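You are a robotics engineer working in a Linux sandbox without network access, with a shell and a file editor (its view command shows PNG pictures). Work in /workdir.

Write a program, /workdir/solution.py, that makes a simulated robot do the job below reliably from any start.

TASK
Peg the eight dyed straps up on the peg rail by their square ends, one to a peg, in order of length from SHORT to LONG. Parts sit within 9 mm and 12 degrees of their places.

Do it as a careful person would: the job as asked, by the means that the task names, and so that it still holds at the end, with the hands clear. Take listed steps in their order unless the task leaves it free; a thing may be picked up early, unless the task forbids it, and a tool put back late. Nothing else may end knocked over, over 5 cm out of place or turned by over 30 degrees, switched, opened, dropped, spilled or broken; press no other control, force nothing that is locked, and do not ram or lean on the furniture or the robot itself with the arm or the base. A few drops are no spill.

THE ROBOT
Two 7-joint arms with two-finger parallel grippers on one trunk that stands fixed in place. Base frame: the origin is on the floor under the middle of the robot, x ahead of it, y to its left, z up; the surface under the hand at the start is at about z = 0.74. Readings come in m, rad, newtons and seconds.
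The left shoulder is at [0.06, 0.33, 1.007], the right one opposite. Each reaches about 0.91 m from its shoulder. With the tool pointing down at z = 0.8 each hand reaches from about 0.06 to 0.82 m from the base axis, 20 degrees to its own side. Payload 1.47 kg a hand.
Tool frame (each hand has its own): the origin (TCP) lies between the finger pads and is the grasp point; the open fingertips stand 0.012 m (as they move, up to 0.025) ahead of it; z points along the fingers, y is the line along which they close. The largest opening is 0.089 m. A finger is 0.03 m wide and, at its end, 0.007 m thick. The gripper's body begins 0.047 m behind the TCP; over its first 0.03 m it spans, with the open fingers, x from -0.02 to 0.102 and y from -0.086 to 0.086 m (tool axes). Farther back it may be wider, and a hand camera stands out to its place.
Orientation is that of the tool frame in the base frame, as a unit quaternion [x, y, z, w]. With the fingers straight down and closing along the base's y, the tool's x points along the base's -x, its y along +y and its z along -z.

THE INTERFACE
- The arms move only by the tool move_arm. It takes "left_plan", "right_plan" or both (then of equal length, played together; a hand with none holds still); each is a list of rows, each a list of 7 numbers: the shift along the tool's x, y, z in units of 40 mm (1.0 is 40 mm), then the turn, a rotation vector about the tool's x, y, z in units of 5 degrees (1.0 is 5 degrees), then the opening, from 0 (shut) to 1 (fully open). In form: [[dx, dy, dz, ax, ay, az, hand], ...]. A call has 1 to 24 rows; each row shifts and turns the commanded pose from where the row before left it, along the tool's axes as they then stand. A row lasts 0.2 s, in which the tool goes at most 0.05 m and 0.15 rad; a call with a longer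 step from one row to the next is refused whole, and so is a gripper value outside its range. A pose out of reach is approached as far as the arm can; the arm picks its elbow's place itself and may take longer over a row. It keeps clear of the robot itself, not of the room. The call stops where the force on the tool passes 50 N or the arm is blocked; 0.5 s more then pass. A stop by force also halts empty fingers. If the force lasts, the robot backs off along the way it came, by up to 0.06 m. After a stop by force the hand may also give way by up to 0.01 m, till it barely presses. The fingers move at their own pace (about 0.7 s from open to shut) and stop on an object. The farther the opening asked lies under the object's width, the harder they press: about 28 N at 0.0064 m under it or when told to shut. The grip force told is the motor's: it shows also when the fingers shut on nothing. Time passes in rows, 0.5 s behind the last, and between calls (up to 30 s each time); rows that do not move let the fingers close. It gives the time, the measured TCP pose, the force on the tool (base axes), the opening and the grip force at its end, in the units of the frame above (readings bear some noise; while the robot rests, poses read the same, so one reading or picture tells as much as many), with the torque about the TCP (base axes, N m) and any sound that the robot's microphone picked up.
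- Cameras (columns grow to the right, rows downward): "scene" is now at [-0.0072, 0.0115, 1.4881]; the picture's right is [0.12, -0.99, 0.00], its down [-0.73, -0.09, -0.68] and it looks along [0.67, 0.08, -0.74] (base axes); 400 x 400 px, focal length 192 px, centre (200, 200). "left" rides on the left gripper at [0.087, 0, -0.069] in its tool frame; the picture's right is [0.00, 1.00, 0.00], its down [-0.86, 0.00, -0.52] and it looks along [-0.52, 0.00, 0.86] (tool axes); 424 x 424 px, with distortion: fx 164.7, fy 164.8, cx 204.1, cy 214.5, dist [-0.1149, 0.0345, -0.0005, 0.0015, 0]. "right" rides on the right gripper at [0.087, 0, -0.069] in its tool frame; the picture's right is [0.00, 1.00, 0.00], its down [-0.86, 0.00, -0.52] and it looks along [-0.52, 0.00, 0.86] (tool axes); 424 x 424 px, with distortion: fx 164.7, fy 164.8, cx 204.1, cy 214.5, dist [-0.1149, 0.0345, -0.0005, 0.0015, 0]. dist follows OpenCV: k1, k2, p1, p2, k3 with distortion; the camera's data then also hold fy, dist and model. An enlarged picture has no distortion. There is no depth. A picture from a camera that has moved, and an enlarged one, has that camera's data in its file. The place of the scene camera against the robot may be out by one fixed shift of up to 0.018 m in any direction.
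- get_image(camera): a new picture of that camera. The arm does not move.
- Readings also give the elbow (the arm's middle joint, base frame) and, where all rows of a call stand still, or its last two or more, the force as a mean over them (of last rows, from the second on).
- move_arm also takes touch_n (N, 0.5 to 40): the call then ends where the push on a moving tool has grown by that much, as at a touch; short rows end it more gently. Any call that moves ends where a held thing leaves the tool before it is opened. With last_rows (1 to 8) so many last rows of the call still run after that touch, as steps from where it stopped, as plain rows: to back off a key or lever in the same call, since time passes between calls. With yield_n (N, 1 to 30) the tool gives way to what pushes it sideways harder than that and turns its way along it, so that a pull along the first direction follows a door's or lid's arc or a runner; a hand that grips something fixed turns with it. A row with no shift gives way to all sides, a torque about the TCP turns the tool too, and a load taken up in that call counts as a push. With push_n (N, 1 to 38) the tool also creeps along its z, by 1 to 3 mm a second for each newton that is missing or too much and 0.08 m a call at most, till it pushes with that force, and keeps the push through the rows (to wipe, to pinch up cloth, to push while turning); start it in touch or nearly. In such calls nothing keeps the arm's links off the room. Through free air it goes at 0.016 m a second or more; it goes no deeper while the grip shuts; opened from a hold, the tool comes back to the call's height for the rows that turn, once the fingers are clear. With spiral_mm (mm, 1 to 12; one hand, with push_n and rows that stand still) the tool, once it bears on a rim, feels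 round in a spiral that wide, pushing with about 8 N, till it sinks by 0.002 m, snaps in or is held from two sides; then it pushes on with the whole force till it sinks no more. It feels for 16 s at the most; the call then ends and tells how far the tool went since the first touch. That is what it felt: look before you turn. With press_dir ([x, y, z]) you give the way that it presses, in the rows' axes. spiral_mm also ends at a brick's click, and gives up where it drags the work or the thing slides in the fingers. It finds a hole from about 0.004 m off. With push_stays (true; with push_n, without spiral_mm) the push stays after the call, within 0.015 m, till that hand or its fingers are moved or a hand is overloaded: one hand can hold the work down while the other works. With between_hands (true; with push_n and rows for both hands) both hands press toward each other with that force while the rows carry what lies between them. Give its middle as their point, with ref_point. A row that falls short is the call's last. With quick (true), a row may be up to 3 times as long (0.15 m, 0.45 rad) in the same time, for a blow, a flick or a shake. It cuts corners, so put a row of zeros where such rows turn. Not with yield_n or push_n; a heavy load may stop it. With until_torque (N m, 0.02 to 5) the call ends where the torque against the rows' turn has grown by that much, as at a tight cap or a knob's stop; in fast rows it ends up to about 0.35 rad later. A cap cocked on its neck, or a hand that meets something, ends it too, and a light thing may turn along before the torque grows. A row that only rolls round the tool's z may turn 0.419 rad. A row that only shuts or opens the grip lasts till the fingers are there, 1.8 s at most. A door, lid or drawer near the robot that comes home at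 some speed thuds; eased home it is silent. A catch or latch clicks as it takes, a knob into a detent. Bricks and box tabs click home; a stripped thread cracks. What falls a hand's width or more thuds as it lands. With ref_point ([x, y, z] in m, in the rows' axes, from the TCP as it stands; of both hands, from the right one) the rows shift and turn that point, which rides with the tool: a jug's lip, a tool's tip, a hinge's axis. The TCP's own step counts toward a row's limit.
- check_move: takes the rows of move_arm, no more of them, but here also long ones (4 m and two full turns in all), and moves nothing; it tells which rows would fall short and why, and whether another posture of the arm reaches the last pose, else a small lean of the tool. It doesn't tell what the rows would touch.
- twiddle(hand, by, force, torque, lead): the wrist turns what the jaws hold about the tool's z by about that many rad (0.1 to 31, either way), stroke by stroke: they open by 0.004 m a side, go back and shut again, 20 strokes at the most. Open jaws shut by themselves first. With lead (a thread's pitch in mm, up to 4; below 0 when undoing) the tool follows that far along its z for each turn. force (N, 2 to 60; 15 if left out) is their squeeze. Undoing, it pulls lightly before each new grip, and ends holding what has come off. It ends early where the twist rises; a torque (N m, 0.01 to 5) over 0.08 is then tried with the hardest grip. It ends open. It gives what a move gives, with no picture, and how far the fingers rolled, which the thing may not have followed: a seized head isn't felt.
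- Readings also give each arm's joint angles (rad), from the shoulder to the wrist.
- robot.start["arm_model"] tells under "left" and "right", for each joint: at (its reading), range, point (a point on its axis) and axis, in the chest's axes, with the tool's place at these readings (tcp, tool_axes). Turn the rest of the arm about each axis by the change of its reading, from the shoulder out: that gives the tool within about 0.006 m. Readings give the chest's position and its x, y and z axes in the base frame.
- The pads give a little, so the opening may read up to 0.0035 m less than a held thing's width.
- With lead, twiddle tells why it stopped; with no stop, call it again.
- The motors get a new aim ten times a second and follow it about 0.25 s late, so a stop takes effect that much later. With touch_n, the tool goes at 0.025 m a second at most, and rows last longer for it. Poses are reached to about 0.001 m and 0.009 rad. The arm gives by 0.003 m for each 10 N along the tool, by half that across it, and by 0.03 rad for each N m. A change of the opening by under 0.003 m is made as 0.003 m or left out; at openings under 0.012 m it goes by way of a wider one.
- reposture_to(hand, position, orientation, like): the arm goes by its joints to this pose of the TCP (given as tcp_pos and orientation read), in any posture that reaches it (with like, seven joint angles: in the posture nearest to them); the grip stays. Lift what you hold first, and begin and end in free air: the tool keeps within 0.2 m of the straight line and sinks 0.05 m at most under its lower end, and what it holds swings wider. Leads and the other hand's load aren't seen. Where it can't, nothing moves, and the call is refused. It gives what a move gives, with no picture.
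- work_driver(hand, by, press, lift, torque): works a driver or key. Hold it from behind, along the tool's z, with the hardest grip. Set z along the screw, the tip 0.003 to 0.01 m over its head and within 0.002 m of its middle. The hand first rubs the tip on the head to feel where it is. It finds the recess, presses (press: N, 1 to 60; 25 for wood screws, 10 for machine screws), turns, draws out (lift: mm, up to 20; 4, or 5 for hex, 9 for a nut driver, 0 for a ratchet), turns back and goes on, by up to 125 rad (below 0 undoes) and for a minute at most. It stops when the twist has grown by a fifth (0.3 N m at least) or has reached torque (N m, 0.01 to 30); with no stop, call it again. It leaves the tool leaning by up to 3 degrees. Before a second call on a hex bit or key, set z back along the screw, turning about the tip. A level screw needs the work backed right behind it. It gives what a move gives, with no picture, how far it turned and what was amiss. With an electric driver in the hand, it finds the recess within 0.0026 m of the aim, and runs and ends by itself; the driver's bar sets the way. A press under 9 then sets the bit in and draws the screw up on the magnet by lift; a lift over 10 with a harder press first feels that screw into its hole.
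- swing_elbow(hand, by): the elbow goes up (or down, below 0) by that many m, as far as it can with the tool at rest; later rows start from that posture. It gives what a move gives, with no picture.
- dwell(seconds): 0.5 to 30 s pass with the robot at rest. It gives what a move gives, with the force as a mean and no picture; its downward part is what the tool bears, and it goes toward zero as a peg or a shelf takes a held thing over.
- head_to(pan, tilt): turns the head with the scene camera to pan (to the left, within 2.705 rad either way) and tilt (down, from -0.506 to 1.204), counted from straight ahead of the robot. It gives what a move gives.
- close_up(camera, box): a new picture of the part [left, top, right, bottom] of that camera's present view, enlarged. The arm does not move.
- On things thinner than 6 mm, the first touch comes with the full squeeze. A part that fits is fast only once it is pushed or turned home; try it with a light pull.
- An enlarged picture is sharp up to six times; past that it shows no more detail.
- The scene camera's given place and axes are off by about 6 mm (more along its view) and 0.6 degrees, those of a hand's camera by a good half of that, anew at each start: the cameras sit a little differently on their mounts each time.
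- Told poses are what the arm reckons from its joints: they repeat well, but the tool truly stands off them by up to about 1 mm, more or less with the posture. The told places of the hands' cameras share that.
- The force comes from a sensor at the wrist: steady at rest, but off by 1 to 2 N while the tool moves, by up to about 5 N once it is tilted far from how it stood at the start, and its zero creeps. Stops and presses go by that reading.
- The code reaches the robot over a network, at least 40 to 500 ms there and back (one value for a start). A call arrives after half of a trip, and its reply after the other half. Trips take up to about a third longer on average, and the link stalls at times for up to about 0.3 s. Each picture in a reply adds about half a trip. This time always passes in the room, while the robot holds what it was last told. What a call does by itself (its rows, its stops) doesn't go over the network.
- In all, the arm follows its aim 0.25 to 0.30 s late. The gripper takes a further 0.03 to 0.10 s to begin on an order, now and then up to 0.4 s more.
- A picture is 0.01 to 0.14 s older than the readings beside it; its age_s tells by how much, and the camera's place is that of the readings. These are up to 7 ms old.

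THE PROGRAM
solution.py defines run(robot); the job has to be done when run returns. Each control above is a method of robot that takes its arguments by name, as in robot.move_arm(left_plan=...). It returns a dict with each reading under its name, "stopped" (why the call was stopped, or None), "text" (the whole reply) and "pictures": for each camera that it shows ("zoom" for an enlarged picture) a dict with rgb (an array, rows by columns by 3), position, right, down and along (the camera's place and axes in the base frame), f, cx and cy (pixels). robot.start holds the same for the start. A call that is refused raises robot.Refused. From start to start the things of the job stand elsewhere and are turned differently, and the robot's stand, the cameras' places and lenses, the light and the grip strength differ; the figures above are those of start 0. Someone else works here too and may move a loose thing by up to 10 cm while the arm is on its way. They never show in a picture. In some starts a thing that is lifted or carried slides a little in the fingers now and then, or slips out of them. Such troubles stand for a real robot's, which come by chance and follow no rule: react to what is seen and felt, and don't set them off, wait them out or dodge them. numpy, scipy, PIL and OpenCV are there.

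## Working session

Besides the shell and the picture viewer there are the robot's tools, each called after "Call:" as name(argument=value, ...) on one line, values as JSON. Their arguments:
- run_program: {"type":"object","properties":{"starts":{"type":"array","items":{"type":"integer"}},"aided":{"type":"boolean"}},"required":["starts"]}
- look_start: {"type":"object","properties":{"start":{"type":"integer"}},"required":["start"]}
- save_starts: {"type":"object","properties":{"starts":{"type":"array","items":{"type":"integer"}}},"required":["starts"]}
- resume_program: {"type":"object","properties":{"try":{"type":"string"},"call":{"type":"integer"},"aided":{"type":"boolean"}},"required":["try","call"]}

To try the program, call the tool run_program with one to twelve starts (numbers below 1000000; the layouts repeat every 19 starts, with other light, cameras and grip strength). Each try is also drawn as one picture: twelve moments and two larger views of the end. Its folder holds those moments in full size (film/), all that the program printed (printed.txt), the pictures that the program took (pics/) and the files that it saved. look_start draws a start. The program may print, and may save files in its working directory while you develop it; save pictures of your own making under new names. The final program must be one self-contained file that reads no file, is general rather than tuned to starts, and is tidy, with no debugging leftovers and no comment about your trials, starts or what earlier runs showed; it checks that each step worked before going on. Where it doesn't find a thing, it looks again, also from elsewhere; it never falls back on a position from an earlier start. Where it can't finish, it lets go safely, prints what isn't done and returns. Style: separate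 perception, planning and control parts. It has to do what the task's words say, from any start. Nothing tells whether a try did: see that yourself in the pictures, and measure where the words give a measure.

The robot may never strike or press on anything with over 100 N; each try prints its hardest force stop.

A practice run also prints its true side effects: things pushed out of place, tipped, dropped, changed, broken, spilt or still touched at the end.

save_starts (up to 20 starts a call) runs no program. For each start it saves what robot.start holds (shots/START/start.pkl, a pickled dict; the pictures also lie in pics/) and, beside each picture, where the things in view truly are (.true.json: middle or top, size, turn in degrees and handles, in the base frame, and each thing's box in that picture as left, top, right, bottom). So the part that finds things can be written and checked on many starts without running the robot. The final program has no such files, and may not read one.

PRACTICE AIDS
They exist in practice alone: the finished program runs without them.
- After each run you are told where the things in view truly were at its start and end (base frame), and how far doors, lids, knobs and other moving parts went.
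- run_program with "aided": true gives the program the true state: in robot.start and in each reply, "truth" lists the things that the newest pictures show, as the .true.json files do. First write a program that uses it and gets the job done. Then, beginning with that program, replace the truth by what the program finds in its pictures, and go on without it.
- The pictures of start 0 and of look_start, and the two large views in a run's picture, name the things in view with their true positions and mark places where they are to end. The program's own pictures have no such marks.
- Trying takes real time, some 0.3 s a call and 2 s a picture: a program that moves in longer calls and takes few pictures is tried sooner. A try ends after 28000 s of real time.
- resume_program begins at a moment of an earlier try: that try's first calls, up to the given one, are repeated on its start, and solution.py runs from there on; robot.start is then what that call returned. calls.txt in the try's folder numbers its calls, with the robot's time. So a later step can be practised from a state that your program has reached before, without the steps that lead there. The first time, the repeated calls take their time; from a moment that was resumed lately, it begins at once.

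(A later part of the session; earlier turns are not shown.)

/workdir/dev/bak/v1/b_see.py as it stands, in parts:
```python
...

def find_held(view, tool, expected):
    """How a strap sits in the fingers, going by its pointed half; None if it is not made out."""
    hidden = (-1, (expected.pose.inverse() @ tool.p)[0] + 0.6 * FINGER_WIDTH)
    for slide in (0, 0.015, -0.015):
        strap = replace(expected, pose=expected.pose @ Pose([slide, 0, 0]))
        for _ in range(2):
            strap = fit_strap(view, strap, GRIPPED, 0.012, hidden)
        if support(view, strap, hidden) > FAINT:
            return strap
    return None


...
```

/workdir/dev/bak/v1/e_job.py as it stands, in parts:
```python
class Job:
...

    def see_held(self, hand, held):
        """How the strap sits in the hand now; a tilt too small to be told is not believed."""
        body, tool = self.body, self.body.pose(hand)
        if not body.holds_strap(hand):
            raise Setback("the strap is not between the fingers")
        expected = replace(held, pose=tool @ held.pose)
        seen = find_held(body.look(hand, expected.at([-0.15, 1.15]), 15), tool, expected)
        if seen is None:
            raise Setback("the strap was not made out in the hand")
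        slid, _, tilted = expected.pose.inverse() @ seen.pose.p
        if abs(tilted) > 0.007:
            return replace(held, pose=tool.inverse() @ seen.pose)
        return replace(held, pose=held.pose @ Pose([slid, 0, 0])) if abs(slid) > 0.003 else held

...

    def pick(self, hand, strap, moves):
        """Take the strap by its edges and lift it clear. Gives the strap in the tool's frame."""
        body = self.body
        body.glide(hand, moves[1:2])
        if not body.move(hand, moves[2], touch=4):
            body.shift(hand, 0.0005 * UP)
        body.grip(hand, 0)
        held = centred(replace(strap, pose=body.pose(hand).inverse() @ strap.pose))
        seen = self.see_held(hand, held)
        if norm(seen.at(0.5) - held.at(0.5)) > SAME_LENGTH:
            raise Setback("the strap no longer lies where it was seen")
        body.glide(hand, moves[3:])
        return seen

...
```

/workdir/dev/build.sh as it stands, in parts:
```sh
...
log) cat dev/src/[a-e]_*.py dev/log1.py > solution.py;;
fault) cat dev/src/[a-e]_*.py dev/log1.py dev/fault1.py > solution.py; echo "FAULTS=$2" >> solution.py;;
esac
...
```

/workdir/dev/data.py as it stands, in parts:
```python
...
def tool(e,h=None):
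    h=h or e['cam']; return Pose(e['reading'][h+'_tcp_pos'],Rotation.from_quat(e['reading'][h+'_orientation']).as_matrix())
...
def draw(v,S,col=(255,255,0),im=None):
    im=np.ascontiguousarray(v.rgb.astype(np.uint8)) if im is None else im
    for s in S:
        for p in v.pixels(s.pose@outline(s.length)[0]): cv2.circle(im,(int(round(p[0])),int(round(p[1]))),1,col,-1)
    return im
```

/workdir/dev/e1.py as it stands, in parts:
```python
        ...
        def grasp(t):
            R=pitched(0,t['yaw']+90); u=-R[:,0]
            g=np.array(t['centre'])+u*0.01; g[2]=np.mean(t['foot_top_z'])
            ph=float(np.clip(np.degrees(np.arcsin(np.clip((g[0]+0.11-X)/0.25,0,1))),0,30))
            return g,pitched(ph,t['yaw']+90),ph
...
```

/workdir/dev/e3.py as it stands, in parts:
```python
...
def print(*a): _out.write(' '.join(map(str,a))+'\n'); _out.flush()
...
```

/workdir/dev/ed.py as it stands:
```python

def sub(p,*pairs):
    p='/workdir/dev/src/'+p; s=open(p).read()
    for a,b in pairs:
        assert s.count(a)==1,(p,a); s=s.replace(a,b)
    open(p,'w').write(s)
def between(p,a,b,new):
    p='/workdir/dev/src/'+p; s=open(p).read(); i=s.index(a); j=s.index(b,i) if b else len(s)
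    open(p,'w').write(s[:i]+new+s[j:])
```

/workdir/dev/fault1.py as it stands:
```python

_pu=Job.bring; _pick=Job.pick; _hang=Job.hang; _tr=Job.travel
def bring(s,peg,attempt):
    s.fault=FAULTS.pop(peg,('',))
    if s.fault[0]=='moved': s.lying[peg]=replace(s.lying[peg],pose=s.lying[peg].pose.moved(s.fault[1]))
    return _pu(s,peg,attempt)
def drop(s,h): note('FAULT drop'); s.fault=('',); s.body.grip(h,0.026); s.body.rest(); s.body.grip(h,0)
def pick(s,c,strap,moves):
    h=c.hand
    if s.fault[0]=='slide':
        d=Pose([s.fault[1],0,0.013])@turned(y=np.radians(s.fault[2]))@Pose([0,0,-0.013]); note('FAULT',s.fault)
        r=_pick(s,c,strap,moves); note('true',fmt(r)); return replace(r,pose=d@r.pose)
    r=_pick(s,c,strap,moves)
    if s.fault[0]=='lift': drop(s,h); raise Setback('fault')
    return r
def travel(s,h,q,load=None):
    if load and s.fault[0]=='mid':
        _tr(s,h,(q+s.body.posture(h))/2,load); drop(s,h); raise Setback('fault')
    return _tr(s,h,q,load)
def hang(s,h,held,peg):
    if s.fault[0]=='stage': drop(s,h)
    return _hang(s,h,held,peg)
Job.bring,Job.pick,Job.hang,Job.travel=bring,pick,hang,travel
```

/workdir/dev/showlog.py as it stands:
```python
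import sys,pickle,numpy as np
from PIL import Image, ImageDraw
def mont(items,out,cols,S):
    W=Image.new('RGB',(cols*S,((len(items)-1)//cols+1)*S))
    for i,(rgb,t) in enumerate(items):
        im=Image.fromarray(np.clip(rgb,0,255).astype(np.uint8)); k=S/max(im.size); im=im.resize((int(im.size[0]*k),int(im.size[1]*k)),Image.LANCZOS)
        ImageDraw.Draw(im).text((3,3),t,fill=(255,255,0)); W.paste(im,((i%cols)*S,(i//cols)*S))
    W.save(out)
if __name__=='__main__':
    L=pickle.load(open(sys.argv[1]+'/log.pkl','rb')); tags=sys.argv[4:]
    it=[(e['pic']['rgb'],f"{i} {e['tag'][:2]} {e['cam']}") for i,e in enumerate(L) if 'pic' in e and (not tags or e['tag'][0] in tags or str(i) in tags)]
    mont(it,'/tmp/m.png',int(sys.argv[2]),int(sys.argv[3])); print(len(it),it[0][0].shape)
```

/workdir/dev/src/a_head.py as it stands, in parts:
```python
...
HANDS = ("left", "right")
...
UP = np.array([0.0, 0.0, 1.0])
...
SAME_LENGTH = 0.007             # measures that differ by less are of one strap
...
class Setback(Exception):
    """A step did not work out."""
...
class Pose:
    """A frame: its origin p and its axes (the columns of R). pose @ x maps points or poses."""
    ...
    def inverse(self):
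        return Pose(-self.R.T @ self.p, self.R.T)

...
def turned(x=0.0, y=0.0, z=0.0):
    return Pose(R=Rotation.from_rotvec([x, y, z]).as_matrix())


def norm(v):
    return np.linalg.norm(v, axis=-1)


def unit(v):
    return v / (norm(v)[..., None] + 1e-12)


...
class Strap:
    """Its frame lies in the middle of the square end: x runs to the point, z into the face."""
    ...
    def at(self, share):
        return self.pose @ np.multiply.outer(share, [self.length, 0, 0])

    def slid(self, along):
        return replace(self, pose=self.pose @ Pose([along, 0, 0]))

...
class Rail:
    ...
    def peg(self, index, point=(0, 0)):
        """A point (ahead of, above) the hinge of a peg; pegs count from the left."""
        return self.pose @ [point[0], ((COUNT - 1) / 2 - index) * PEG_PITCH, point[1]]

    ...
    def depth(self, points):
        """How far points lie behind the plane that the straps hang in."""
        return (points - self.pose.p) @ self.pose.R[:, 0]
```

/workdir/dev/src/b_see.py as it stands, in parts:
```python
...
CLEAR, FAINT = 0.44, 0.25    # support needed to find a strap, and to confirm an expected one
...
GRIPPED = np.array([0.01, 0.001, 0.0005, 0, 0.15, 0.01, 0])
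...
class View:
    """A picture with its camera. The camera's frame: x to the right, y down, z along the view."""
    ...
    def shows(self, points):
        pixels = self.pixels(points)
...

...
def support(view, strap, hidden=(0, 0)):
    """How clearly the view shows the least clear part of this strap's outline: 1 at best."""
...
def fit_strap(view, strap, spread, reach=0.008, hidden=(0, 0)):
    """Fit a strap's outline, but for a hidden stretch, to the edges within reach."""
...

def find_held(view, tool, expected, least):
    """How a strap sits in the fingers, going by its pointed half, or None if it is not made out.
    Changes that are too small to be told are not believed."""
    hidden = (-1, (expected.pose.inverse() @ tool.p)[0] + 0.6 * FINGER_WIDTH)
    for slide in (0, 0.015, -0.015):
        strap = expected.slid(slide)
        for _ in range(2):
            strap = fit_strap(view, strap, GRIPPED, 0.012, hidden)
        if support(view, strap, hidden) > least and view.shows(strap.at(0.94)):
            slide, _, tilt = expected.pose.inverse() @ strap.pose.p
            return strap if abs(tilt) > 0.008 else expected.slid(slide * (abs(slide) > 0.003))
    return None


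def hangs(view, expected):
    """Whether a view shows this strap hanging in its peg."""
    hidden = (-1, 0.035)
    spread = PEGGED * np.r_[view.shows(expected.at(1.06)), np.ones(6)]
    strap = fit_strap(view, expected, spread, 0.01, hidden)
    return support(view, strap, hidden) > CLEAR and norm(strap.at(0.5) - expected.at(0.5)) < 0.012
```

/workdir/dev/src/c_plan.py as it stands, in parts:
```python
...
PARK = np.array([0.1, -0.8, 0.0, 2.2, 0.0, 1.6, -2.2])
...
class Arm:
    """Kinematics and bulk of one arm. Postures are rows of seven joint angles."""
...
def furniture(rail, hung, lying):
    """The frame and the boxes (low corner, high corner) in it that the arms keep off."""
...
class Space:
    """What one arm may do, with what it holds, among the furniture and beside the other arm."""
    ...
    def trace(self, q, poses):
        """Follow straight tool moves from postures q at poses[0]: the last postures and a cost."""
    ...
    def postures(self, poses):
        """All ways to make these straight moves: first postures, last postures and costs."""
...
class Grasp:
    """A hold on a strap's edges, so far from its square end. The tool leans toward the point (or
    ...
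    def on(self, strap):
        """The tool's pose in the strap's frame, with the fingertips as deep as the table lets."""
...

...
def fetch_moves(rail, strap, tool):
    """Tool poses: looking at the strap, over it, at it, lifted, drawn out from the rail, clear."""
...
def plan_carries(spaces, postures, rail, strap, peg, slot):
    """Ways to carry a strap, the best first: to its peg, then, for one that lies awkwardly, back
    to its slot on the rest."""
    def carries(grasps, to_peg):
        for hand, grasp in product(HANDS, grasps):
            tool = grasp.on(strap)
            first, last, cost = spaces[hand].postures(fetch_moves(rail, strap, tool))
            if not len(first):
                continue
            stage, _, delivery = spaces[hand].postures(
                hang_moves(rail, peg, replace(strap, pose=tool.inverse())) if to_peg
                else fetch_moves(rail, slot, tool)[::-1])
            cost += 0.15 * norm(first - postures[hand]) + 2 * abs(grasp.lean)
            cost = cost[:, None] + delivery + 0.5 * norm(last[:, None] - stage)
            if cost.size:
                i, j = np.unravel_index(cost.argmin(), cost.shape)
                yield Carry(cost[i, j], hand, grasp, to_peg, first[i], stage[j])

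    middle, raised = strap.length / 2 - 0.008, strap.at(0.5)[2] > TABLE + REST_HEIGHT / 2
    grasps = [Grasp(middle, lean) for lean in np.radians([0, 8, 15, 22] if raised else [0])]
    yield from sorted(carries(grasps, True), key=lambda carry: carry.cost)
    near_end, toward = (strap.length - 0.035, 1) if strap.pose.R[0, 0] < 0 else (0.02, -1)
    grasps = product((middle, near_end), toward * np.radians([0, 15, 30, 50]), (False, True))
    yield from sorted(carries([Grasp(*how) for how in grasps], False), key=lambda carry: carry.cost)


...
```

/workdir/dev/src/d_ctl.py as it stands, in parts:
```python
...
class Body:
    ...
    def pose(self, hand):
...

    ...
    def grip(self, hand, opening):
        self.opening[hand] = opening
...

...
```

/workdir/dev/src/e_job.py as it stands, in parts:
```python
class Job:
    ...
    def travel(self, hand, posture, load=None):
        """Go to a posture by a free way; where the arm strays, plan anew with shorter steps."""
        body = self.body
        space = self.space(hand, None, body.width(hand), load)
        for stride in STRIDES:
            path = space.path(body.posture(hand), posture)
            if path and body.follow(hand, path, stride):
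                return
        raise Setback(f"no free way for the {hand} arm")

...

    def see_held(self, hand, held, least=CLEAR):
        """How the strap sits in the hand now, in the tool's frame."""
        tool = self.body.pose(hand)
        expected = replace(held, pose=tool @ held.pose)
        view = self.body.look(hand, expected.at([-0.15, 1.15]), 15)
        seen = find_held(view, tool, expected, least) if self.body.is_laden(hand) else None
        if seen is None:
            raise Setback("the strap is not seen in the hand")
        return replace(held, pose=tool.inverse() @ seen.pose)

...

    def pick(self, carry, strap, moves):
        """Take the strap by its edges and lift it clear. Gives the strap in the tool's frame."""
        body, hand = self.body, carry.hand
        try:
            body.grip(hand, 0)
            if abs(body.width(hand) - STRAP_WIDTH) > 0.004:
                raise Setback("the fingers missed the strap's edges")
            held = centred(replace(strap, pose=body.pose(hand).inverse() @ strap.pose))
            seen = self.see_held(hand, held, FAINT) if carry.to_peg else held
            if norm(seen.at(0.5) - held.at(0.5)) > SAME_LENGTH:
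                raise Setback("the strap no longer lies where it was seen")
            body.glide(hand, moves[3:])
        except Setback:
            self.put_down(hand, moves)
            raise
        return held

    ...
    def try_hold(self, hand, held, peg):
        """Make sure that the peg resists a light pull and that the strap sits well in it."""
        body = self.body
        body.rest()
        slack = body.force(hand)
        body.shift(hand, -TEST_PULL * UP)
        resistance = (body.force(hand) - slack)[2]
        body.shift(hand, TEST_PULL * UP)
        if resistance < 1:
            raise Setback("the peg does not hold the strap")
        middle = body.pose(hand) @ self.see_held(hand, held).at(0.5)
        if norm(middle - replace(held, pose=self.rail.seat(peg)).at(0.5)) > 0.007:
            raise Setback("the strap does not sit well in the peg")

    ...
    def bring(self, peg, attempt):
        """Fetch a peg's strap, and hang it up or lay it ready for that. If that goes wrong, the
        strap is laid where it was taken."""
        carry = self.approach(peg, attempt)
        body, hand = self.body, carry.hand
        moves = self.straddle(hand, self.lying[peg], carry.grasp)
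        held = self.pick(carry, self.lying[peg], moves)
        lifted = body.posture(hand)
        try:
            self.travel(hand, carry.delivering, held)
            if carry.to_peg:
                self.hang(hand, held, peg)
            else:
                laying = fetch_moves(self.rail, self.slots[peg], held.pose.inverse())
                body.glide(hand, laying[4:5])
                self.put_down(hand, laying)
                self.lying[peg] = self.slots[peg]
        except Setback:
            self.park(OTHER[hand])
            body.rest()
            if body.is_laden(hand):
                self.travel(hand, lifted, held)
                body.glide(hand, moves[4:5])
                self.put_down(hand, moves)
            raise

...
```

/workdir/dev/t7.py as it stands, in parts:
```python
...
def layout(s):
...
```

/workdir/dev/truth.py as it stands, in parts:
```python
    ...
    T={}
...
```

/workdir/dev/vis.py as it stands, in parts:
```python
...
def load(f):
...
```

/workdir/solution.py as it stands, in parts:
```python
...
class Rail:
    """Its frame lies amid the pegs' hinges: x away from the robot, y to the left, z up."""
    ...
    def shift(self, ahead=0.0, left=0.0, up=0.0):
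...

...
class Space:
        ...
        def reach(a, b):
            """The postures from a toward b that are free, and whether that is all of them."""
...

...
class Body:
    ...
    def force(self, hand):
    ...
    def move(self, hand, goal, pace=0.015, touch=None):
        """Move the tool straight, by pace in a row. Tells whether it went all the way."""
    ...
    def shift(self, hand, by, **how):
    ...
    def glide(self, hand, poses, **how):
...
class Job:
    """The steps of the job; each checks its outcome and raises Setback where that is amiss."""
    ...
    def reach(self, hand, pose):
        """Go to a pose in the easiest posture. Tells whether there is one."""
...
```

```bash
cd /workdir/dev && head -20 t7.py; python3 - <<'E'
from ed import *
between('b_see.py','    for slide in (0, 0.015, -0.015):','def hangs','''    fits = [expected.slid(slide) for slide in (0, 0.015, -0.015)]
    for _ in range(2):
        fits = [fit_strap(view, fit, GRIPPED, 0.012, hidden) for fit in fits]
    strap = max([expected] + fits, key=lambda fit: support(view, fit, hidden)
                * view.shows(fit.at(0.94)))
    if support(view, strap, hidden) < FAINT:
        return None
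    slide, _, tilt = expected.pose.inverse() @ strap.pose.p
    return strap if abs(tilt) > 0.008 else expected.slid(slide * (abs(slide) > 0.003))


''')
sub('b_see.py',('def find_held(view, tool, expected, least):','def find_held(view, tool, expected):'))
sub('e_job.py',('def see_held(self, hand, held, least=CLEAR):','def see_held(self, hand, held):'),('find_held(view, tool, expected, least)','find_held(view, tool, expected)'),('self.see_held(hand, held, FAINT)','self.see_held(hand, held)'))
E
cat > p15.py <<'E'
# find_held on new-format logs (expected pose parsed from trace)
from data import *
import re
rng=np.random.default_rng(0); R=[]
for d in sorted(sum([glob.glob('/workdir/runs/'+p) for p in sys.argv[1:]],[])):
    L=pickle.load(open(d+'/log.pkl','rb')); tr=open(d+'/trace.txt').read()
    for m in re.finditer(r'pic (\d+) see_held (\w+)\n> find_held \[.*?\] S\((\[.*?\]) d(\[.*?\]) L([\d.]+)\)',tr):
        e=L[int(m[1])]; T=tool(e); v=View(e['pic'],Pose(e['cor'])); Ln=float(m[5])/1000; x=unit(np.array(eval(m[4]))); y=T.R[:,1]*np.sign(x@T.R[:,0]); x=unit(x-y*(x@y))
        nom=Strap(Pose(np.array(eval(m[3]))/1000,np.column_stack([x,y,np.cross(x,y)])),Ln); st=Ln/2-0.008
        g=Strap(nom.pose@Pose([st+rng.uniform(-0.015,0.015),0,0])@turned(y=rng.uniform(-0.2,0.2))@Pose([-st,0,0]),Ln); r=[]
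        for x in (nom,g):
            x=find_held(v,T,x); r+=[np.nan]*2 if x is None else list(1000*(nom.pose.inverse()@x.pose.p)[::2])
        hid=(-1,(nom.pose.inverse()@T.p)[0]+0.018); s=support(v,nom,hid)
        if s<0.45 or not abs(r[0])+abs(r[1])<0.01 or not abs(r[2])<4: print(d[-10:],m[1],f'{Ln:.3f} lean {np.degrees(np.arcsin(-T.R[:,2]@nom.pose.R[:,0])):.0f} sup {s:.2f}',np.array(r))
        R.append(r)
r=np.array(R); print(len(r),np.isnan(r).sum(0),(abs(r)>0.01).sum(0),(abs(r)>4).sum(0),np.nanmax(abs(r),0))
E
time (python3 p15.py 029_start7611 029_start5714 & python3 p15.py 029_start8565 029_start6668; wait)
```

```text
import sys,pickle,time
sys.path.insert(0,'/workdir/dev')
exec(open('/workdir/dev/src/a_head.py').read()+open('/workdir/dev/src/c_plan.py').read())
from truth import truth
DOWN=turned(y=np.pi)
def layout(s):
    T=truth(s); t=[t for t in T if 'pivot' in t][0]; k='first second third fourth fifth sixth seventh eighth'.split().index(t['name'].split()[0])
    rail=Rail(Pose([t['pivot'][0],t['pivot'][1]+0.06*k-0.21,1.025]))
    S=[]
    for t in T:
        if 'dyed' in t['name']:
            L=max(t['size']); R=(turned(z=np.radians(t['yaw']+90))@DOWN).R
            S.append(Strap(Pose(np.r_[t['centre'][:2],0.7595]-R[:,0]*L/2,R),L))
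    return rail,sorted(S,key=lambda s:s.length)
if __name__=='__main__':
  for s in map(int,sys.argv[1:]):
    st=pickle.load(open(f'/workdir/shots/{s}/start.pkl','rb')); arms={h:Arm(st,h) for h in HANDS}
    rail,S=layout(s); hung={}; print('==',s,rail.pose.p,len(S),arms['left'].pose(PARK).p)
    for strap in S:
        i=round((strap.length-0.11)/0.015)
_start5714 11 0.110 lean 22 sup 0.42 [ 0.    0.    1.39 -2.02]
_start5714 12 0.110 lean 22 sup 0.41 [0.   0.   3.4  4.29]
_start5714 29 0.155 lean -0 sup 0.43 [ 0.    0.    1.46 -6.34]
_start5714 33 0.169 lean -0 sup 0.38 [0.   0.   0.34 5.78]
_start7611 10 0.111 lean 22 sup 0.42 [ 0.    0.    1.13 -4.35]
_start7611 20 0.111 lean 0 sup 0.79 [-0.99  9.86 -1.09  8.67]
_start7611 26 0.127 lean 15 sup 0.42 [ 0.    0.    1.76 -3.62]
_start7611 49 0.186 lean 0 sup 0.33 [  0.     0.     8.16 -16.33]
68 [0 0 0 0] [ 1  1 67 68] [ 0  1  1 31] [ 0.99  9.86  8.16 16.33]
_start6668 53 0.183 lean -0 sup 0.47 [ 0.    0.   32.54 -3.8 ]
_start8565 10 0.111 lean 22 sup 0.31 [0.   0.   2.04 6.48]
_start8565 11 0.111 lean 22 sup 0.41 [ 0.    0.    3.52 -6.32]
_start8565 12 0.111 lean 22 sup 0.38 [ 0.    0.    1.63 -4.39]
_start8565 17 0.111 lean 22 sup 0.32 [ 0.    0.    0.02 -1.42]
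_start8565 18 0.111 lean 22 sup 0.29 [ 0.    0.    2.65 -3.75]
_start8565 19 0.111 lean 22 sup 0.30 [ 0.    0.    2.44 -0.94]
_start8565 22 0.126 lean 22 sup 0.26 [ 0.    0.    0.18 -0.06]
_start8565 23 0.126 lean 22 sup 0.38 [0.   0.   1.24 6.29]
_start8565 24 0.126 lean 22 sup 0.42 [ 0.    0.    2.31 -4.34]
_start8565 25 0.126 lean 22 sup 0.16 [ 0.    0.    2.32 -3.62]
_start8565 60 0.213 lean -0 sup 0.19 [0.   0.   2.2  2.56]
68 [0 0 0 0] [ 0  0 68 68] [ 0  0  1 25] [ 0.    0.   32.54  8.42]
real	0m59.377s
user	1m50.574s
sys	0m0.373s
```

```bash
cd /workdir/dev && cat > p16.py <<'E'
from data import *
import re
def helds(pats):
  for d in sorted(sum([glob.glob('/workdir/runs/'+p) for p in pats],[])):
    L=pickle.load(open(d+'/log.pkl','rb')); tr=open(d+'/trace.txt').read()
    for m in re.finditer(r'pic (\d+) see_held (\w+)\n> find_held \[.*?\] S\((\[.*?\]) d(\[.*?\]) L([\d.]+)\)',tr):
        e=L[int(m[1])]; T=tool(e); v=View(e['pic'],Pose(e['cor'])); Ln=float(m[5])/1000; x=unit(np.array(eval(m[4]))); y=T.R[:,1]*np.sign(x@T.R[:,0]); x=unit(x-y*(x@y))
        yield d.split('start')[1]+' '+m[1],v,T,Strap(Pose(np.array(eval(m[3]))/1000,np.column_stack([x,y,np.cross(x,y)])),Ln)
if __name__=='__main__':
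  out=[]
  for n,v,T,nom in helds(sys.argv[1:]):
    hid=(-1,(nom.pose.inverse()@T.p)[0]+0.018); f=nom
    for _ in range(2): f=fit_strap(v,f,GRIPPED,0.012,hid)
    out.append((support(v,f,hid),n,1000*(nom.pose.inverse()@f.pose.p)[::2],draw(v,[nom],(0,255,0),draw(v,[f]))))
  out.sort(key=lambda o:o[0]); print([round(o[0],2) for o in out[:20]])
  t=sorted(out,key=lambda o:-abs(o[2][1])); print([round(o[2][1],1) for o in t[:20]])
  mont([(o[3],f'{o[1]} {o[0]:.2f} {o[2]}') for o in out[:4]+t[:4]],'/tmp/m.png',4,400)
E
python3 p16.py '029*'
```

```text
[np.float32(0.26), np.float32(0.33), np.float32(0.39), np.float32(0.39), np.float32(0.41), np.float32(0.42), np.float32(0.42), np.float32(0.43), np.float32(0.43), np.float32(0.43), np.float32(0.43), np.float32(0.45), np.float32(0.46), np.float32(0.46), np.float32(0.46), np.float32(0.47), np.float32(0.47), np.float32(0.48), np.float32(0.48), np.float32(0.48)]
[np.float64(-5.9), np.float64(-5.7), np.float64(-5.6), np.float64(-5.4), np.float64(-5.4), np.float64(-5.2), np.float64(-5.2), np.float64(-4.8), np.float64(-4.3), np.float64(-4.2), np.float64(-4.2), np.float64(-4.0), np.float64(-4.0), np.float64(-3.8), np.float64(-3.8), np.float64(-3.7), np.float64(-3.7), np.float64(-3.6), np.float64(-3.6), np.float64(-3.4)]
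```

View /tmp/m.png

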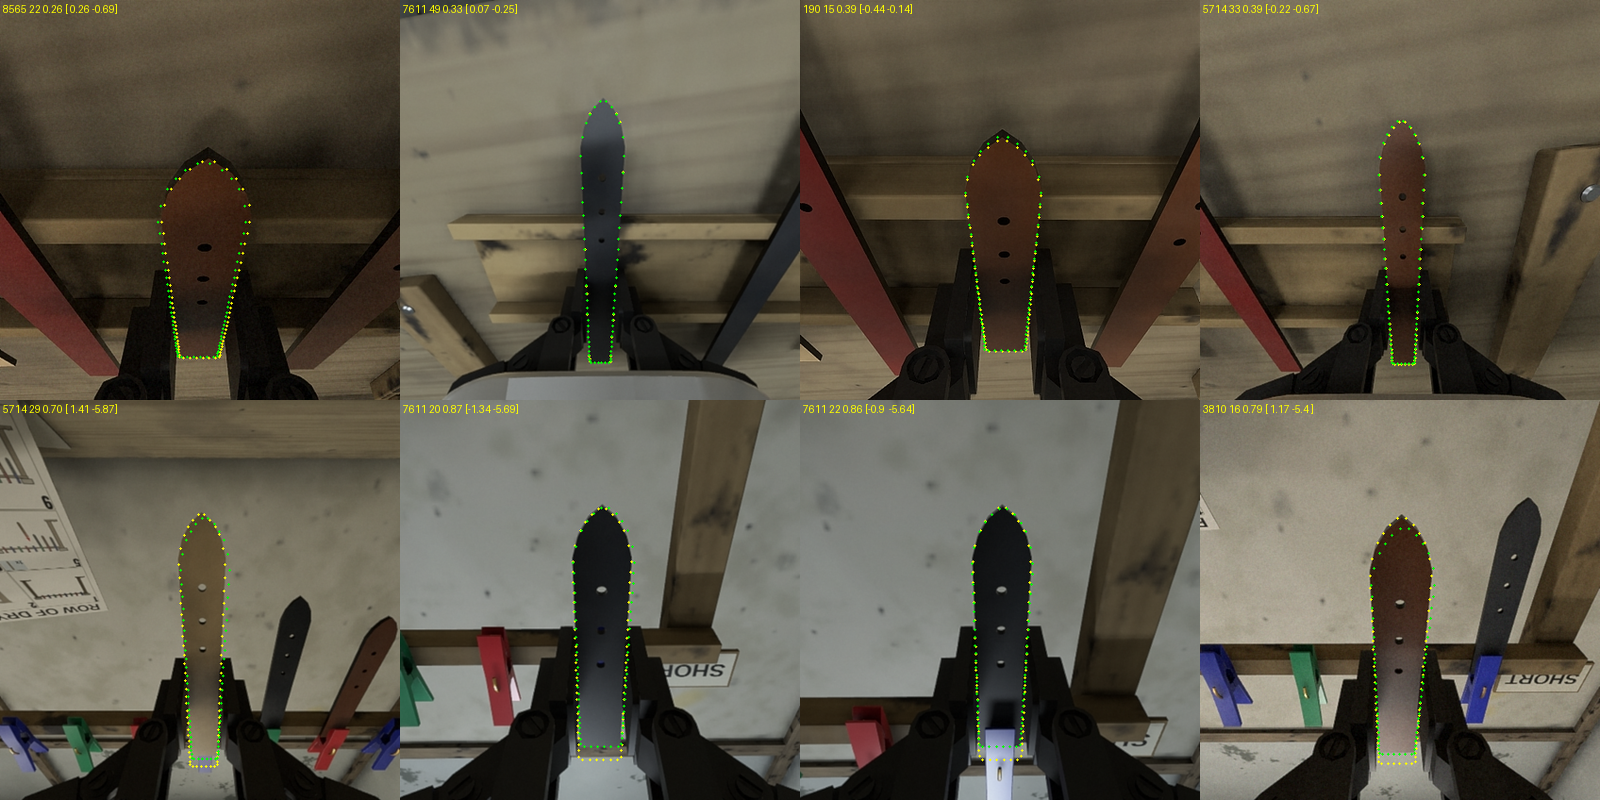

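```bash
cd /workdir/dev && python3 - <<'E'
from ed import *
between('b_see.py','    strap = max([expected] + fits','    if support(view, strap, hidden) < FAINT','''    strap = max(fits + [expected],
                key=lambda fit: min(support(view, fit, hidden), CLEAR) * view.shows(fit.at(0.94)))
''')
sub('e_job.py',('''            seen = self.see_held(hand, held) if carry.to_peg else held
            if norm(seen.at(0.5) - held.at(0.5)) > SAME_LENGTH:
                raise Setback("the strap no longer lies where it was seen")
''',''),('def pick(self, carry, strap, moves):','def pick(self, hand, strap, moves):'),('''        body, hand = self.body, carry.hand
        try:
            body.grip(hand, 0)''','''        body = self.body
        try:
            body.grip(hand, 0)'''),('self.pick(carry, self','self.pick(hand, self'))
sub('c_plan.py',('''    near_end, toward = (strap.length - 0.035, 1) if strap.pose.R[0, 0] < 0 else (0.02, -1)
    grasps = product((middle, near_end), toward * np.radians([0, 15, 30, 50]), (False, True))
''','''    grasps = product((middle, strap.length - 0.035, 0.02), np.radians([0, 15, 30, 45, 60, -15, -30, -45, -60]), (False, True))
'''))
s=open('fault1.py').read().replace('def pick(s,c,strap,moves):\n    h=c.hand','def pick(s,c,strap,moves):\n    h=c'); open('fault1.py','w').write(s)
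E
cat > t9.py <<'E'
from t7 import *
import os
rng=np.random.default_rng(int(sys.argv[1]))
for n in range(int(sys.argv[2])):
    s=rng.integers(19); k=rng.integers(8)
    st=pickle.load(open(f'/workdir/shots/{s}/start.pkl','rb')); arms={h:Arm(st,h) for h in HANDS}
    rail,S=layout(s); hung={i:S[i].length for i in range(k)}; L=S[k].length
    th=rng.uniform(-2,2); d=np.array([np.cos(th),np.sin(th),0]); pt=np.r_[rail.peg(k)[:2]+[rng.uniform(-0.07,0.03),rng.uniform(-0.03,0.03)],0.7415]
    strap=Strap(Pose(pt+L*d,np.column_stack([-d,np.cross(-d,UP),-UP])),L)
    if abs(strap.pose.p[1]-rail.pose.p[1])>0.235 and rail.depth(strap.pose.p)<0.06: continue
    ob=furniture(rail,hung,S); t0=time.time()
    C=list(plan_carries({h:Space(arms,h,PARK,ob) for h in HANDS},{h:PARK for h in HANDS},rail,strap,k,S[k]))
    print(s,'X%.2f'%rail.pose.p[0],k,'th%.0f'%np.degrees(th),'d%.3f'%rail.depth(pt),len(C),[f'{c.hand[0]} {c.grasp.station:.3f} {np.degrees(c.grasp.lean):.0f} {"R"*c.grasp.reverse}{"P"*c.to_peg}' for c in C[:3]],'t%.0f'%(time.time()-t0),flush=True)
E
OMP_NUM_THREADS=1 python3 t9.py 1 25 > /tmp/a.txt & OMP_NUM_THREADS=1 python3 t9.py 2 25 > /tmp/b.txt; wait; cat /tmp/a.txt /tmp/b.txt
```

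```text
8 X0.73 4 th103 d-0.056 8 ['l 0.077 0 P', 'l 0.077 0 ', 'l 0.077 0 R'] t11
4 X0.58 2 th-18 d0.013 1 ['l 0.105 45 R'] t19
12 X0.68 4 th-108 d0.005 0 [] t10
15 X0.78 2 th66 d-0.040 3 ['l 0.105 30 ', 'l 0.105 45 R', 'r 0.105 45 R'] t10
18 X0.58 1 th-22 d-0.050 22 ['r 0.090 15 ', 'r 0.090 30 R', 'r 0.090 15 R'] t19
0 X0.73 6 th-50 d-0.021 0 [] t17
14 X0.78 7 th52 d-0.016 0 [] t12
8 X0.73 4 th63 d-0.009 0 [] t14
8 X0.73 0 th7 d-0.024 4 ['l 0.075 30 ', 'l 0.075 30 R', 'l 0.075 45 R'] t13
8 X0.73 5 th81 d-0.011 0 [] t14
6 X0.63 6 th2 d-0.019 2 ['r 0.165 45 R', 'l 0.165 45 R'] t20
4 X0.58 6 th83 d0.018 0 [] t17
11 X0.78 2 th-113 d-0.005 2 ['r 0.020 -15 ', 'r 0.020 -15 R'] t10
7 X0.68 6 th-50 d-0.048 4 ['r 0.092 30 ', 'r 0.165 45 R', 'l 0.165 45 R'] t14
16 X0.63 6 th106 d-0.055 26 ['l 0.092 0 P', 'r 0.092 0 P', 'r 0.092 0 R'] t16
6 X0.63 7 th-18 d-0.011 0 [] t17
9 X0.68 5 th96 d0.013 0 [] t14
1 X0.68 5 th-58 d0.007 0 [] t14
2 X0.73 3 th-42 d-0.001 0 [] t15
10 X0.58 3 th-113 d-0.044 14 ['r 0.070 0 P', 'l 0.070 0 P', 'r 0.070 0 '] t17
11 X0.78 0 th31 d-0.032 1 ['l 0.075 30 '] t11
15 X0.78 2 th-46 d0.011 0 [] t12
6 X0.63 4 th52 d-0.051 5 ['l 0.135 15 ', 'l 0.135 30 ', 'l 0.135 30 R'] t16
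10 X0.58 2 th36 d-0.014 8 ['l 0.105 30 ', 'l 0.105 30 R', 'r 0.105 30 R'] t18
14 X0.78 3 th39 d-0.028 4 ['l 0.120 30 ', 'r 0.120 45 R', 'r 0.120 30 '] t13
17 X0.68 7 th42 d-0.031 0 [] t14
6 X0.63 2 th3 d0.019 2 ['l 0.105 45 R', 'r 0.105 45 R'] t19
13 X0.73 0 th-91 d-0.050 0 [] t10
9 X0.68 5 th80 d-0.006 0 [] t16
11 X0.78 4 th21 d0.016 4 ['r 0.135 45 R', 'l 0.135 45 R', 'r 0.077 60 R'] t16
9 X0.68 7 th26 d0.013 0 [] t16
1 X0.68 5 th-37 d-0.018 2 ['r 0.084 45 R', 'r 0.020 60 R'] t16
4 X0.58 0 th-106 d0.000 0 [] t14
5 X0.73 7 th77 d-0.031 0 [] t13
14 X0.78 4 th61 d-0.029 2 ['r 0.135 30 ', 'r 0.135 45 R'] t13
18 X0.58 1 th-73 d-0.010 0 [] t16
10 X0.58 3 th28 d-0.020 0 [] t19
15 X0.78 6 th17 d-0.008 1 ['r 0.165 45 R'] t15
10 X0.58 7 th-63 d-0.001 0 [] t18
1 X0.68 0 th-47 d0.023 0 [] t14
1 X0.68 0 th-47 d-0.069 7 ['l 0.075 30 R', 'r 0.075 30 ', 'r 0.075 30 R'] t12
9 X0.68 0 th-101 d0.028 0 [] t13
4 X0.58 2 th-103 d-0.031 0 [] t15
14 X0.78 4 th-113 d-0.055 1 ['r 0.077 0 P'] t9
```

```bash
cd /workdir/dev && cat > t10.py <<'E'
from t7 import *
import os
def cases(seed,N):
  rng=np.random.default_rng(seed)
  for n in range(N):
    s=rng.integers(19); k=rng.integers(8)
    st=pickle.load(open(f'/workdir/shots/{s}/start.pkl','rb')); arms={h:Arm(st,h) for h in HANDS}
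    rail,S=layout(s); hung={i:S[i].length for i in range(k)}; L=S[k].length
    th=rng.uniform(-2,2); d=np.array([np.cos(th),np.sin(th),0]); pt=np.r_[rail.peg(k)[:2]+[rng.uniform(-0.07,0.03),rng.uniform(-0.03,0.03)],0.7415]
    strap=Strap(Pose(pt+L*d,np.column_stack([-d,np.cross(-d,UP),-UP])),L)
    if abs(strap.pose.p[1]-rail.pose.p[1])>0.235 and rail.depth(strap.pose.p)<0.06: continue
    ob=furniture(rail,hung,S)
    yield f'{s:2d} X{rail.pose.p[0]:.2f} k{k} th{np.degrees(th):4.0f} d{rail.depth(pt):6.3f}',{h:Space(arms,h,PARK,ob) for h in HANDS},rail,strap,k,S
if __name__=='__main__':
  for name,sp,rail,strap,k,S in cases(int(sys.argv[1]),int(sys.argv[2])):
    r=[]
    for h,stn,lean,rev in product(HANDS,(strap.length-0.03,0.02),(0,15,25,35,45,55,-15,-30,-45,-55),(False,True)):
        tool=Grasp(stn,np.radians(lean),rev).on(strap); M=fetch_moves(rail,strap,tool); ok=lambda P:len(sp[h].postures(P)[0])>0
        if ok(M[1:3]): r.append(f'{h[0]}{"p" if stn>0.03 else "s"}{lean}{"R"*rev}:'+'H'*ok(M[:3])+'D'*ok(M[1:])+'S'*ok(fetch_moves(rail,S[k],tool))+'s'*ok(fetch_moves(rail,S[k],tool)[1:3]))
    print(name,' '.join(r[:12]),flush=True)
E
OMP_NUM_THREADS=1 python3 t10.py 1 25 > /tmp/a.txt & OMP_NUM_THREADS=1 python3 t10.py 2 25 > /tmp/b.txt; wait; cat /tmp/a.txt /tmp/b.txt
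```

```text
 8 X0.73 k4 th 103 d-0.056 lp-15:HDSs lp-15R:HDSs lp-30:HD lp-30R:HD lp-45:HD ls0:HDSs ls0R:HD ls15:HDSs ls15R:HD ls-15:HD ls-15R:HD ls-30:HD
 4 X0.58 k2 th -18 d 0.013 lp45R:HDSs rp45R:HDs
12 X0.68 k4 th-108 d 0.005 rp-45:HD rs-15:HD rs-15R:HD
15 X0.78 k2 th  66 d-0.040 lp25:HDSs lp35:HDSs lp35R:HDSs lp45R:HDSs rp45R:HDSs
18 X0.58 k1 th -22 d-0.050 lp15:HDSs lp15R:HDSs lp25:HDSs lp25R:HDSs lp35:HDSs lp35R:HDSs lp45R:HDSs ls35:HDSs ls35R:HDSs ls45R:HDSs ls55R:HDSs rp15:HDSs
 0 X0.73 k6 th -50 d-0.021 
14 X0.78 k7 th  52 d-0.016 
 8 X0.73 k4 th  63 d-0.009 lp35:HDSs rp35:HDSs
 8 X0.73 k0 th   7 d-0.024 lp25:HDSs lp25R:HDSs lp35:HDSs lp35R:HDSs lp45R:HDSs
 8 X0.73 k5 th  81 d-0.011 
 6 X0.63 k6 th   2 d-0.019 lp35:HDSs lp35R:HDSs lp45R:HDSs rp35:HDSs rp35R:HDSs rp45R:HDSs
 4 X0.58 k6 th  83 d 0.018 
11 X0.78 k2 th-113 d-0.005 rp-45:HD rs-15:HDSs rs-15R:HDSs rs-30:HD rs-30R:HD rs-45:HD
 7 X0.68 k6 th -50 d-0.048 lp45R:HDSs rp45R:HDSs
16 X0.63 k6 th 106 d-0.055 lp-30:HDSs lp-30R:HDSs lp-45:HD ls0:HDSs ls0R:HD ls15:HDSs ls15R:HD ls25:HDSs ls25R:HDSs ls-15:HD ls-15R:HD ls-30:HD
 6 X0.63 k7 th -18 d-0.011 
 9 X0.68 k5 th  96 d 0.013 
 1 X0.68 k5 th -58 d 0.007 
 2 X0.73 k3 th -42 d-0.001 
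10 X0.58 k3 th-113 d-0.044 lp-15:HDSs lp-15R:HDSs lp-30:HD lp-30R:HD lp-45:HD ls0:HD ls0R:HD ls15:HDSs ls15R:HDSs ls-15:HD ls-15R:HD ls-30:HD
11 X0.78 k0 th  31 d-0.032 lp35:HDSs lp45R:HDSs
15 X0.78 k2 th -46 d 0.011 lp55R:HDSs
 6 X0.63 k4 th  52 d-0.051 lp15:HDSs lp25:HDSs lp25R:HDSs lp35:HDSs lp35R:HDSs lp45R:HDSs rp15:HDs rp25:HDs rp25R:HDs rp35:HDSs rp35R:HDSs rp45R:HDSs
10 X0.58 k2 th  36 d-0.014 lp25:HDSs lp25R:HDSs lp35:HDSs lp35R:HDSs lp45R:HDSs ls45R:Ss rp25:HDSs rp25R:HDSs rp35:HDSs rp35R:HDSs rp45R:HDSs rs45R:Ss
14 X0.78 k3 th  39 d-0.028 lp25:HDSs lp35:HDSs lp45R:HDSs rp25:HDSs rp35:HDSs rp45R:HDSs
17 X0.68 k7 th  42 d-0.031 
 6 X0.63 k2 th   3 d 0.019 lp45R:HDSs rp45R:HDSs
13 X0.73 k0 th -91 d-0.050 rp-55:D
 9 X0.68 k5 th  80 d-0.006 
11 X0.78 k4 th  21 d 0.016 lp35:HDSs lp35R:HDSs lp45R:HDSs rp35:HDSs rp35R:HDSs rp45R:HDSs
 9 X0.68 k7 th  26 d 0.013 
 1 X0.68 k5 th -37 d-0.018 rs55R:HDSs
 4 X0.58 k0 th-106 d 0.000 lp-45:HD ls-30:HD ls-30R:HD ls-45:HD rp-45:HD rs-30:HD rs-30R:HD rs-45:HD
 5 X0.73 k7 th  77 d-0.031 
14 X0.78 k4 th  61 d-0.029 rp25:HDSs rp35:HDSs rp35R:HDSs rp45R:HDSs
18 X0.58 k1 th -73 d-0.010 
10 X0.58 k3 th  28 d-0.020 lp35:HDSs rp35:HDSs
15 X0.78 k6 th  17 d-0.008 rp35:HDSs rp35R:HDSs rp45R:HDSs
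10 X0.58 k7 th -63 d-0.001 rs0: rs0R:HD
 1 X0.68 k0 th -47 d 0.023 
 1 X0.68 k0 th -47 d-0.069 lp15:HDSs lp15R:HDSs lp25:HDSs lp25R:HDSs lp35:HDSs lp35R:HDSs lp45R:HDSs lp55R:HDSs rp15:HDSs rp15R:HDSs rp25:HDSs rp25R:HDSs
 9 X0.68 k0 th-101 d 0.028 lp-55:HD ls-55:HD rp-55:HD rs-55:HD
 4 X0.58 k2 th-103 d-0.031 lp-30:HD lp-30R:HD lp-45:HD ls-15:HD ls-15R:HD ls-30:HD ls-30R:HD rp-30:HD rp-30R:HD rp-45:HD rs-15:HD rs-15R:HD
14 X0.78 k4 th-113 d-0.055 rp0:HD rp0R:HD rp-15:HD rp-15R:HD rp-30:HD rp-30R:HD rp-45:HD rs0:HD rs0R:HD rs15:HD rs15R:HD rs25:HD
```

```bash
cd /workdir && sed -n 75,92p runs/029_start6668/calls.txt | cut -c1-150; cat dev/src/[a-e]_*.py dev/log1.py > solution.py; cat >> solution.py <<'E'

def run(robot):
    print(sorted(robot.start.keys()), list(robot.start.get('pictures',{})))
    for c in ('left','right','scene'):
        robot.start['pictures'][c]=robot.get_image(camera=c)['pictures'][c]
    job=Job(robot); b=job.body; h='right'
    job.rail=Rail(Pose([0.58,-0.05,1.025]))
    def tr():
        r=robot.get_image(camera=h)
        print(b.pose(h).p,b.force(h),b.reading['stopped'] and b.reading['stopped'][:90],[(t['centre'],t['yaw']) for t in r['truth'] if 'dyed' in t['name'] and max(t['size'])<0.115])
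    def tool(p,yaw,dip=55):
        R=(turned(z=np.radians(yaw))@turned(y=np.pi/2+np.radians(dip))).R
        return Pose(np.array(p)-R@[0.014,0,0.025],R)
    b.grip(h,0)
    p=np.array([0.577,0.133,0.743])
    print(job.reach(h,tool(p+[-0.08,0,0.07],-20)))
    b.glide(h,[tool(p+[0,0,0.02],-20)]); tr()
    b.move(h,tool(p-[0,0,0.005],-20),touch=3,pace=0.003); tr()
    b.shift(h,-0.0005*UP); tr()
    q=b.aim[h]@[0.014,0,0.025]
    b.move(h,tool(q,20),pace=0.01); tr()
    b.move(h,tool(q+[-0.06,0,0],20),pace=0.005); tr()
    b.move(h,tool(q+[-0.06,-0.06,0],20),pace=0.005); tr()
    b.shift(h,0.03*UP); tr()
E
```

```text
75 123.3 s close_up
76 123.5 s close_up
77 137.9 s close_up
78 138.2 s close_up
79 146.3 s move_arm
80 148.0 s reposture_to
81 149.6 s reposture_to
82 151.4 s reposture_to
83 152.6 s reposture_to
84 152.8 s close_up
85 154.6 s move_arm
86 156.4 s move_arm
87 157.7 s move_arm
88 157.8 s close_up
89 159.1 s move_arm
90 160.1 s move_arm
91 161.8 s move_arm
92 163.3 s reposture_to
```

Call:
resume_program(try="029_start6668", call=74, aided=true)

```text
start 6668: the program ran to its end; ended at 135 s after 21 calls; force stops 0; side effects: none; picture: runs/030_start6668/film.png
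truly, at the start (base frame, m): black dyed short strap middle [0.358, -0.125, 0.759], turned -95.0 degrees; brown dyed short strap middle [0.378, 0.083, 0.759], turned -95.0 degrees; black dyed short strap middle [0.348, -0.228, 0.759], turned -95.0 degrees; beige dyed short strap middle [0.368, -0.021, 0.759], turned -95.0 degrees; brown dyed short strap middle [0.382, 0.134, 0.759], turned -95.0 degrees; black dyed short strap middle [0.353, -0.176, 0.759], turned -95.0 degrees; red dyed short strap middle [0.373, 0.031, 0.759], turned -95.0 degrees; black dyed short strap middle [0.363, -0.073, 0.759], turned -95.0 degrees; second rail peg jaw middle [0.575, 0.1, 1.022], turned to -0.0 degrees (shut 0.0, open 27.0); third rail peg jaw middle [0.575, 0.04, 1.022], turned to -0.0 degrees (shut 0.0, open 27.0); first rail peg jaw middle [0.575, 0.16, 1.022], turned to -0.0 degrees (shut 0.0, open 27.0); fourth rail peg jaw middle [0.575, -0.02, 1.022], turned to -0.0 degrees (shut 0.0, open 27.0); fifth rail peg jaw middle [0.575, -0.08, 1.022], turned to -0.0 degrees (shut 0.0, open 27.0); seventh rail peg jaw middle [0.575, -0.2, 1.022], turned to -0.0 degrees (shut 0.0, open 27.0); sixth rail peg jaw middle [0.575, -0.14, 1.022], turned to -0.0 degrees (shut 0.0, open 27.0); eighth rail peg jaw middle [0.575, -0.26, 1.022], turned to -0.0 degrees (shut 0.0, open 27.0)
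truly, at the end (base frame, m): black dyed short strap middle [0.567, 0.097, 0.741], turned 7.0 degrees; brown dyed short strap middle [0.378, 0.083, 0.759], turned -95.0 degrees; black dyed short strap middle [0.348, -0.228, 0.759], turned -95.0 degrees; beige dyed short strap middle [0.368, -0.021, 0.759], turned -95.0 degrees; brown dyed short strap middle [0.382, 0.134, 0.759], turned -95.0 degrees; black dyed short strap middle [0.353, -0.176, 0.759], turned -95.0 degrees; red dyed short strap middle [0.373, 0.031, 0.759], turned -95.0 degrees; black dyed short strap middle [0.363, -0.073, 0.759], turned -95.0 degrees; strap rest middle [0.365, -0.047, 0.749], turned -95.0 degrees; second rail peg jaw middle [0.575, 0.1, 1.022], turned to -0.0 degrees (shut 0.0, open 27.0); third rail peg jaw middle [0.575, 0.04, 1.022], turned to -0.0 degrees (shut 0.0, open 27.0); first rail peg jaw middle [0.575, 0.16, 1.022], turned to -0.0 degrees (shut 0.0, open 27.0)
truly, parts that move: second rail peg jaw turns from 0 (shut) to 27 (open) degrees: -0 at the start, -0 to -0 on the way, -0 at the end; third rail peg jaw turns from 0 (shut) to 27 (open) degrees: -0 at the start, -0 to -0 on the way, -0 at the end; first rail peg jaw turns from 0 (shut) to 27 (open) degrees: -0 at the start, -0 to 20.3 on the way, -0 at the end; fourth rail peg jaw turns from 0 (shut) to 27 (open) degrees: -0 at the start, -0 to -0 on the way, -0 at the end; fifth rail peg jaw turns from 0 (shut) to 27 (open) degrees: -0 at the start, -0 to -0 on the way, -0 at the end; seventh rail peg jaw turns from 0 (shut) to 27 (open) degrees: -0 at the start, -0 to -0 on the way, -0 at the end; sixth rail peg jaw turns from 0 (shut) to 27 (open) degrees: -0 at the start, -0 to -0 on the way, -0 at the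 end; eighth rail peg jaw turns from 0 (shut) to 27 (open) degrees: -0 at the start, -0 to -0 on the way, -0 at the end
['5.33 times; it has an f, cx and cy of its own', 'arm_model', 'chest axes', 'chest position', 'head pan, tilt', 'left_contact_force', 'left_elbow', 'left_finger_force', 'left_ft_torque', 'left_grip_width', 'left_joint angles', 'left_orientation', 'left_tcp_pos', 'pictures', 'right_contact_force', 'right_elbow', 'right_finger_force', 'right_ft_torque', 'right_grip_width', 'right_joint angles', 'right_orientation', 'right_tcp_pos', 'stopped', 'text', 'time', 'truth'] ['zoom']
True
[0.5747 0.1342 0.7925] [-0.1  0.2  0. ] None [([0.57, 0.099, 0.75], -6.0)]
[0.5746 0.1338 0.7865] [0.2 0.  0.2] stopped in row 4 (right hand): the force on the tool changed by as much as was asked; the  [([0.57, 0.099, 0.75], -6.0)]
[0.5747 0.134  0.7865] [-0.5 -0.8  2.6] None [([0.57, 0.099, 0.75], -7.0)]
[0.574  0.132  0.7867] [-0.2  0.1  2.5] None [([0.579, 0.099, 0.749], -170.0)]
[0.5137 0.1319 0.7857] [ 0.1 -0.1 -0.1] None [([0.567, 0.097, 0.741], 7.0)]
[0.5131 0.0726 0.7855] [-0.2  0.2 -0.1] None [([0.567, 0.097, 0.741], 7.0)]
[0.5128 0.0725 0.8153] [-0.2  0.  -0.1] None [([0.567, 0.097, 0.741], 7.0)]
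```

```bash
cd /workdir && tail -3 runs/030_start6668/calls.txt; sed -i 's/p=np.array(\[0.577,0.133,0.743\])/p=np.array([0.563,0.132,0.743])/; s/b.shift(h,-0.0005\*UP); tr()/b.shift(h,-0.001*UP); tr()/' solution.py
```

```text
93 133.0 s get_image
94 134.5 s move_arm
95 134.6 s get_image
```

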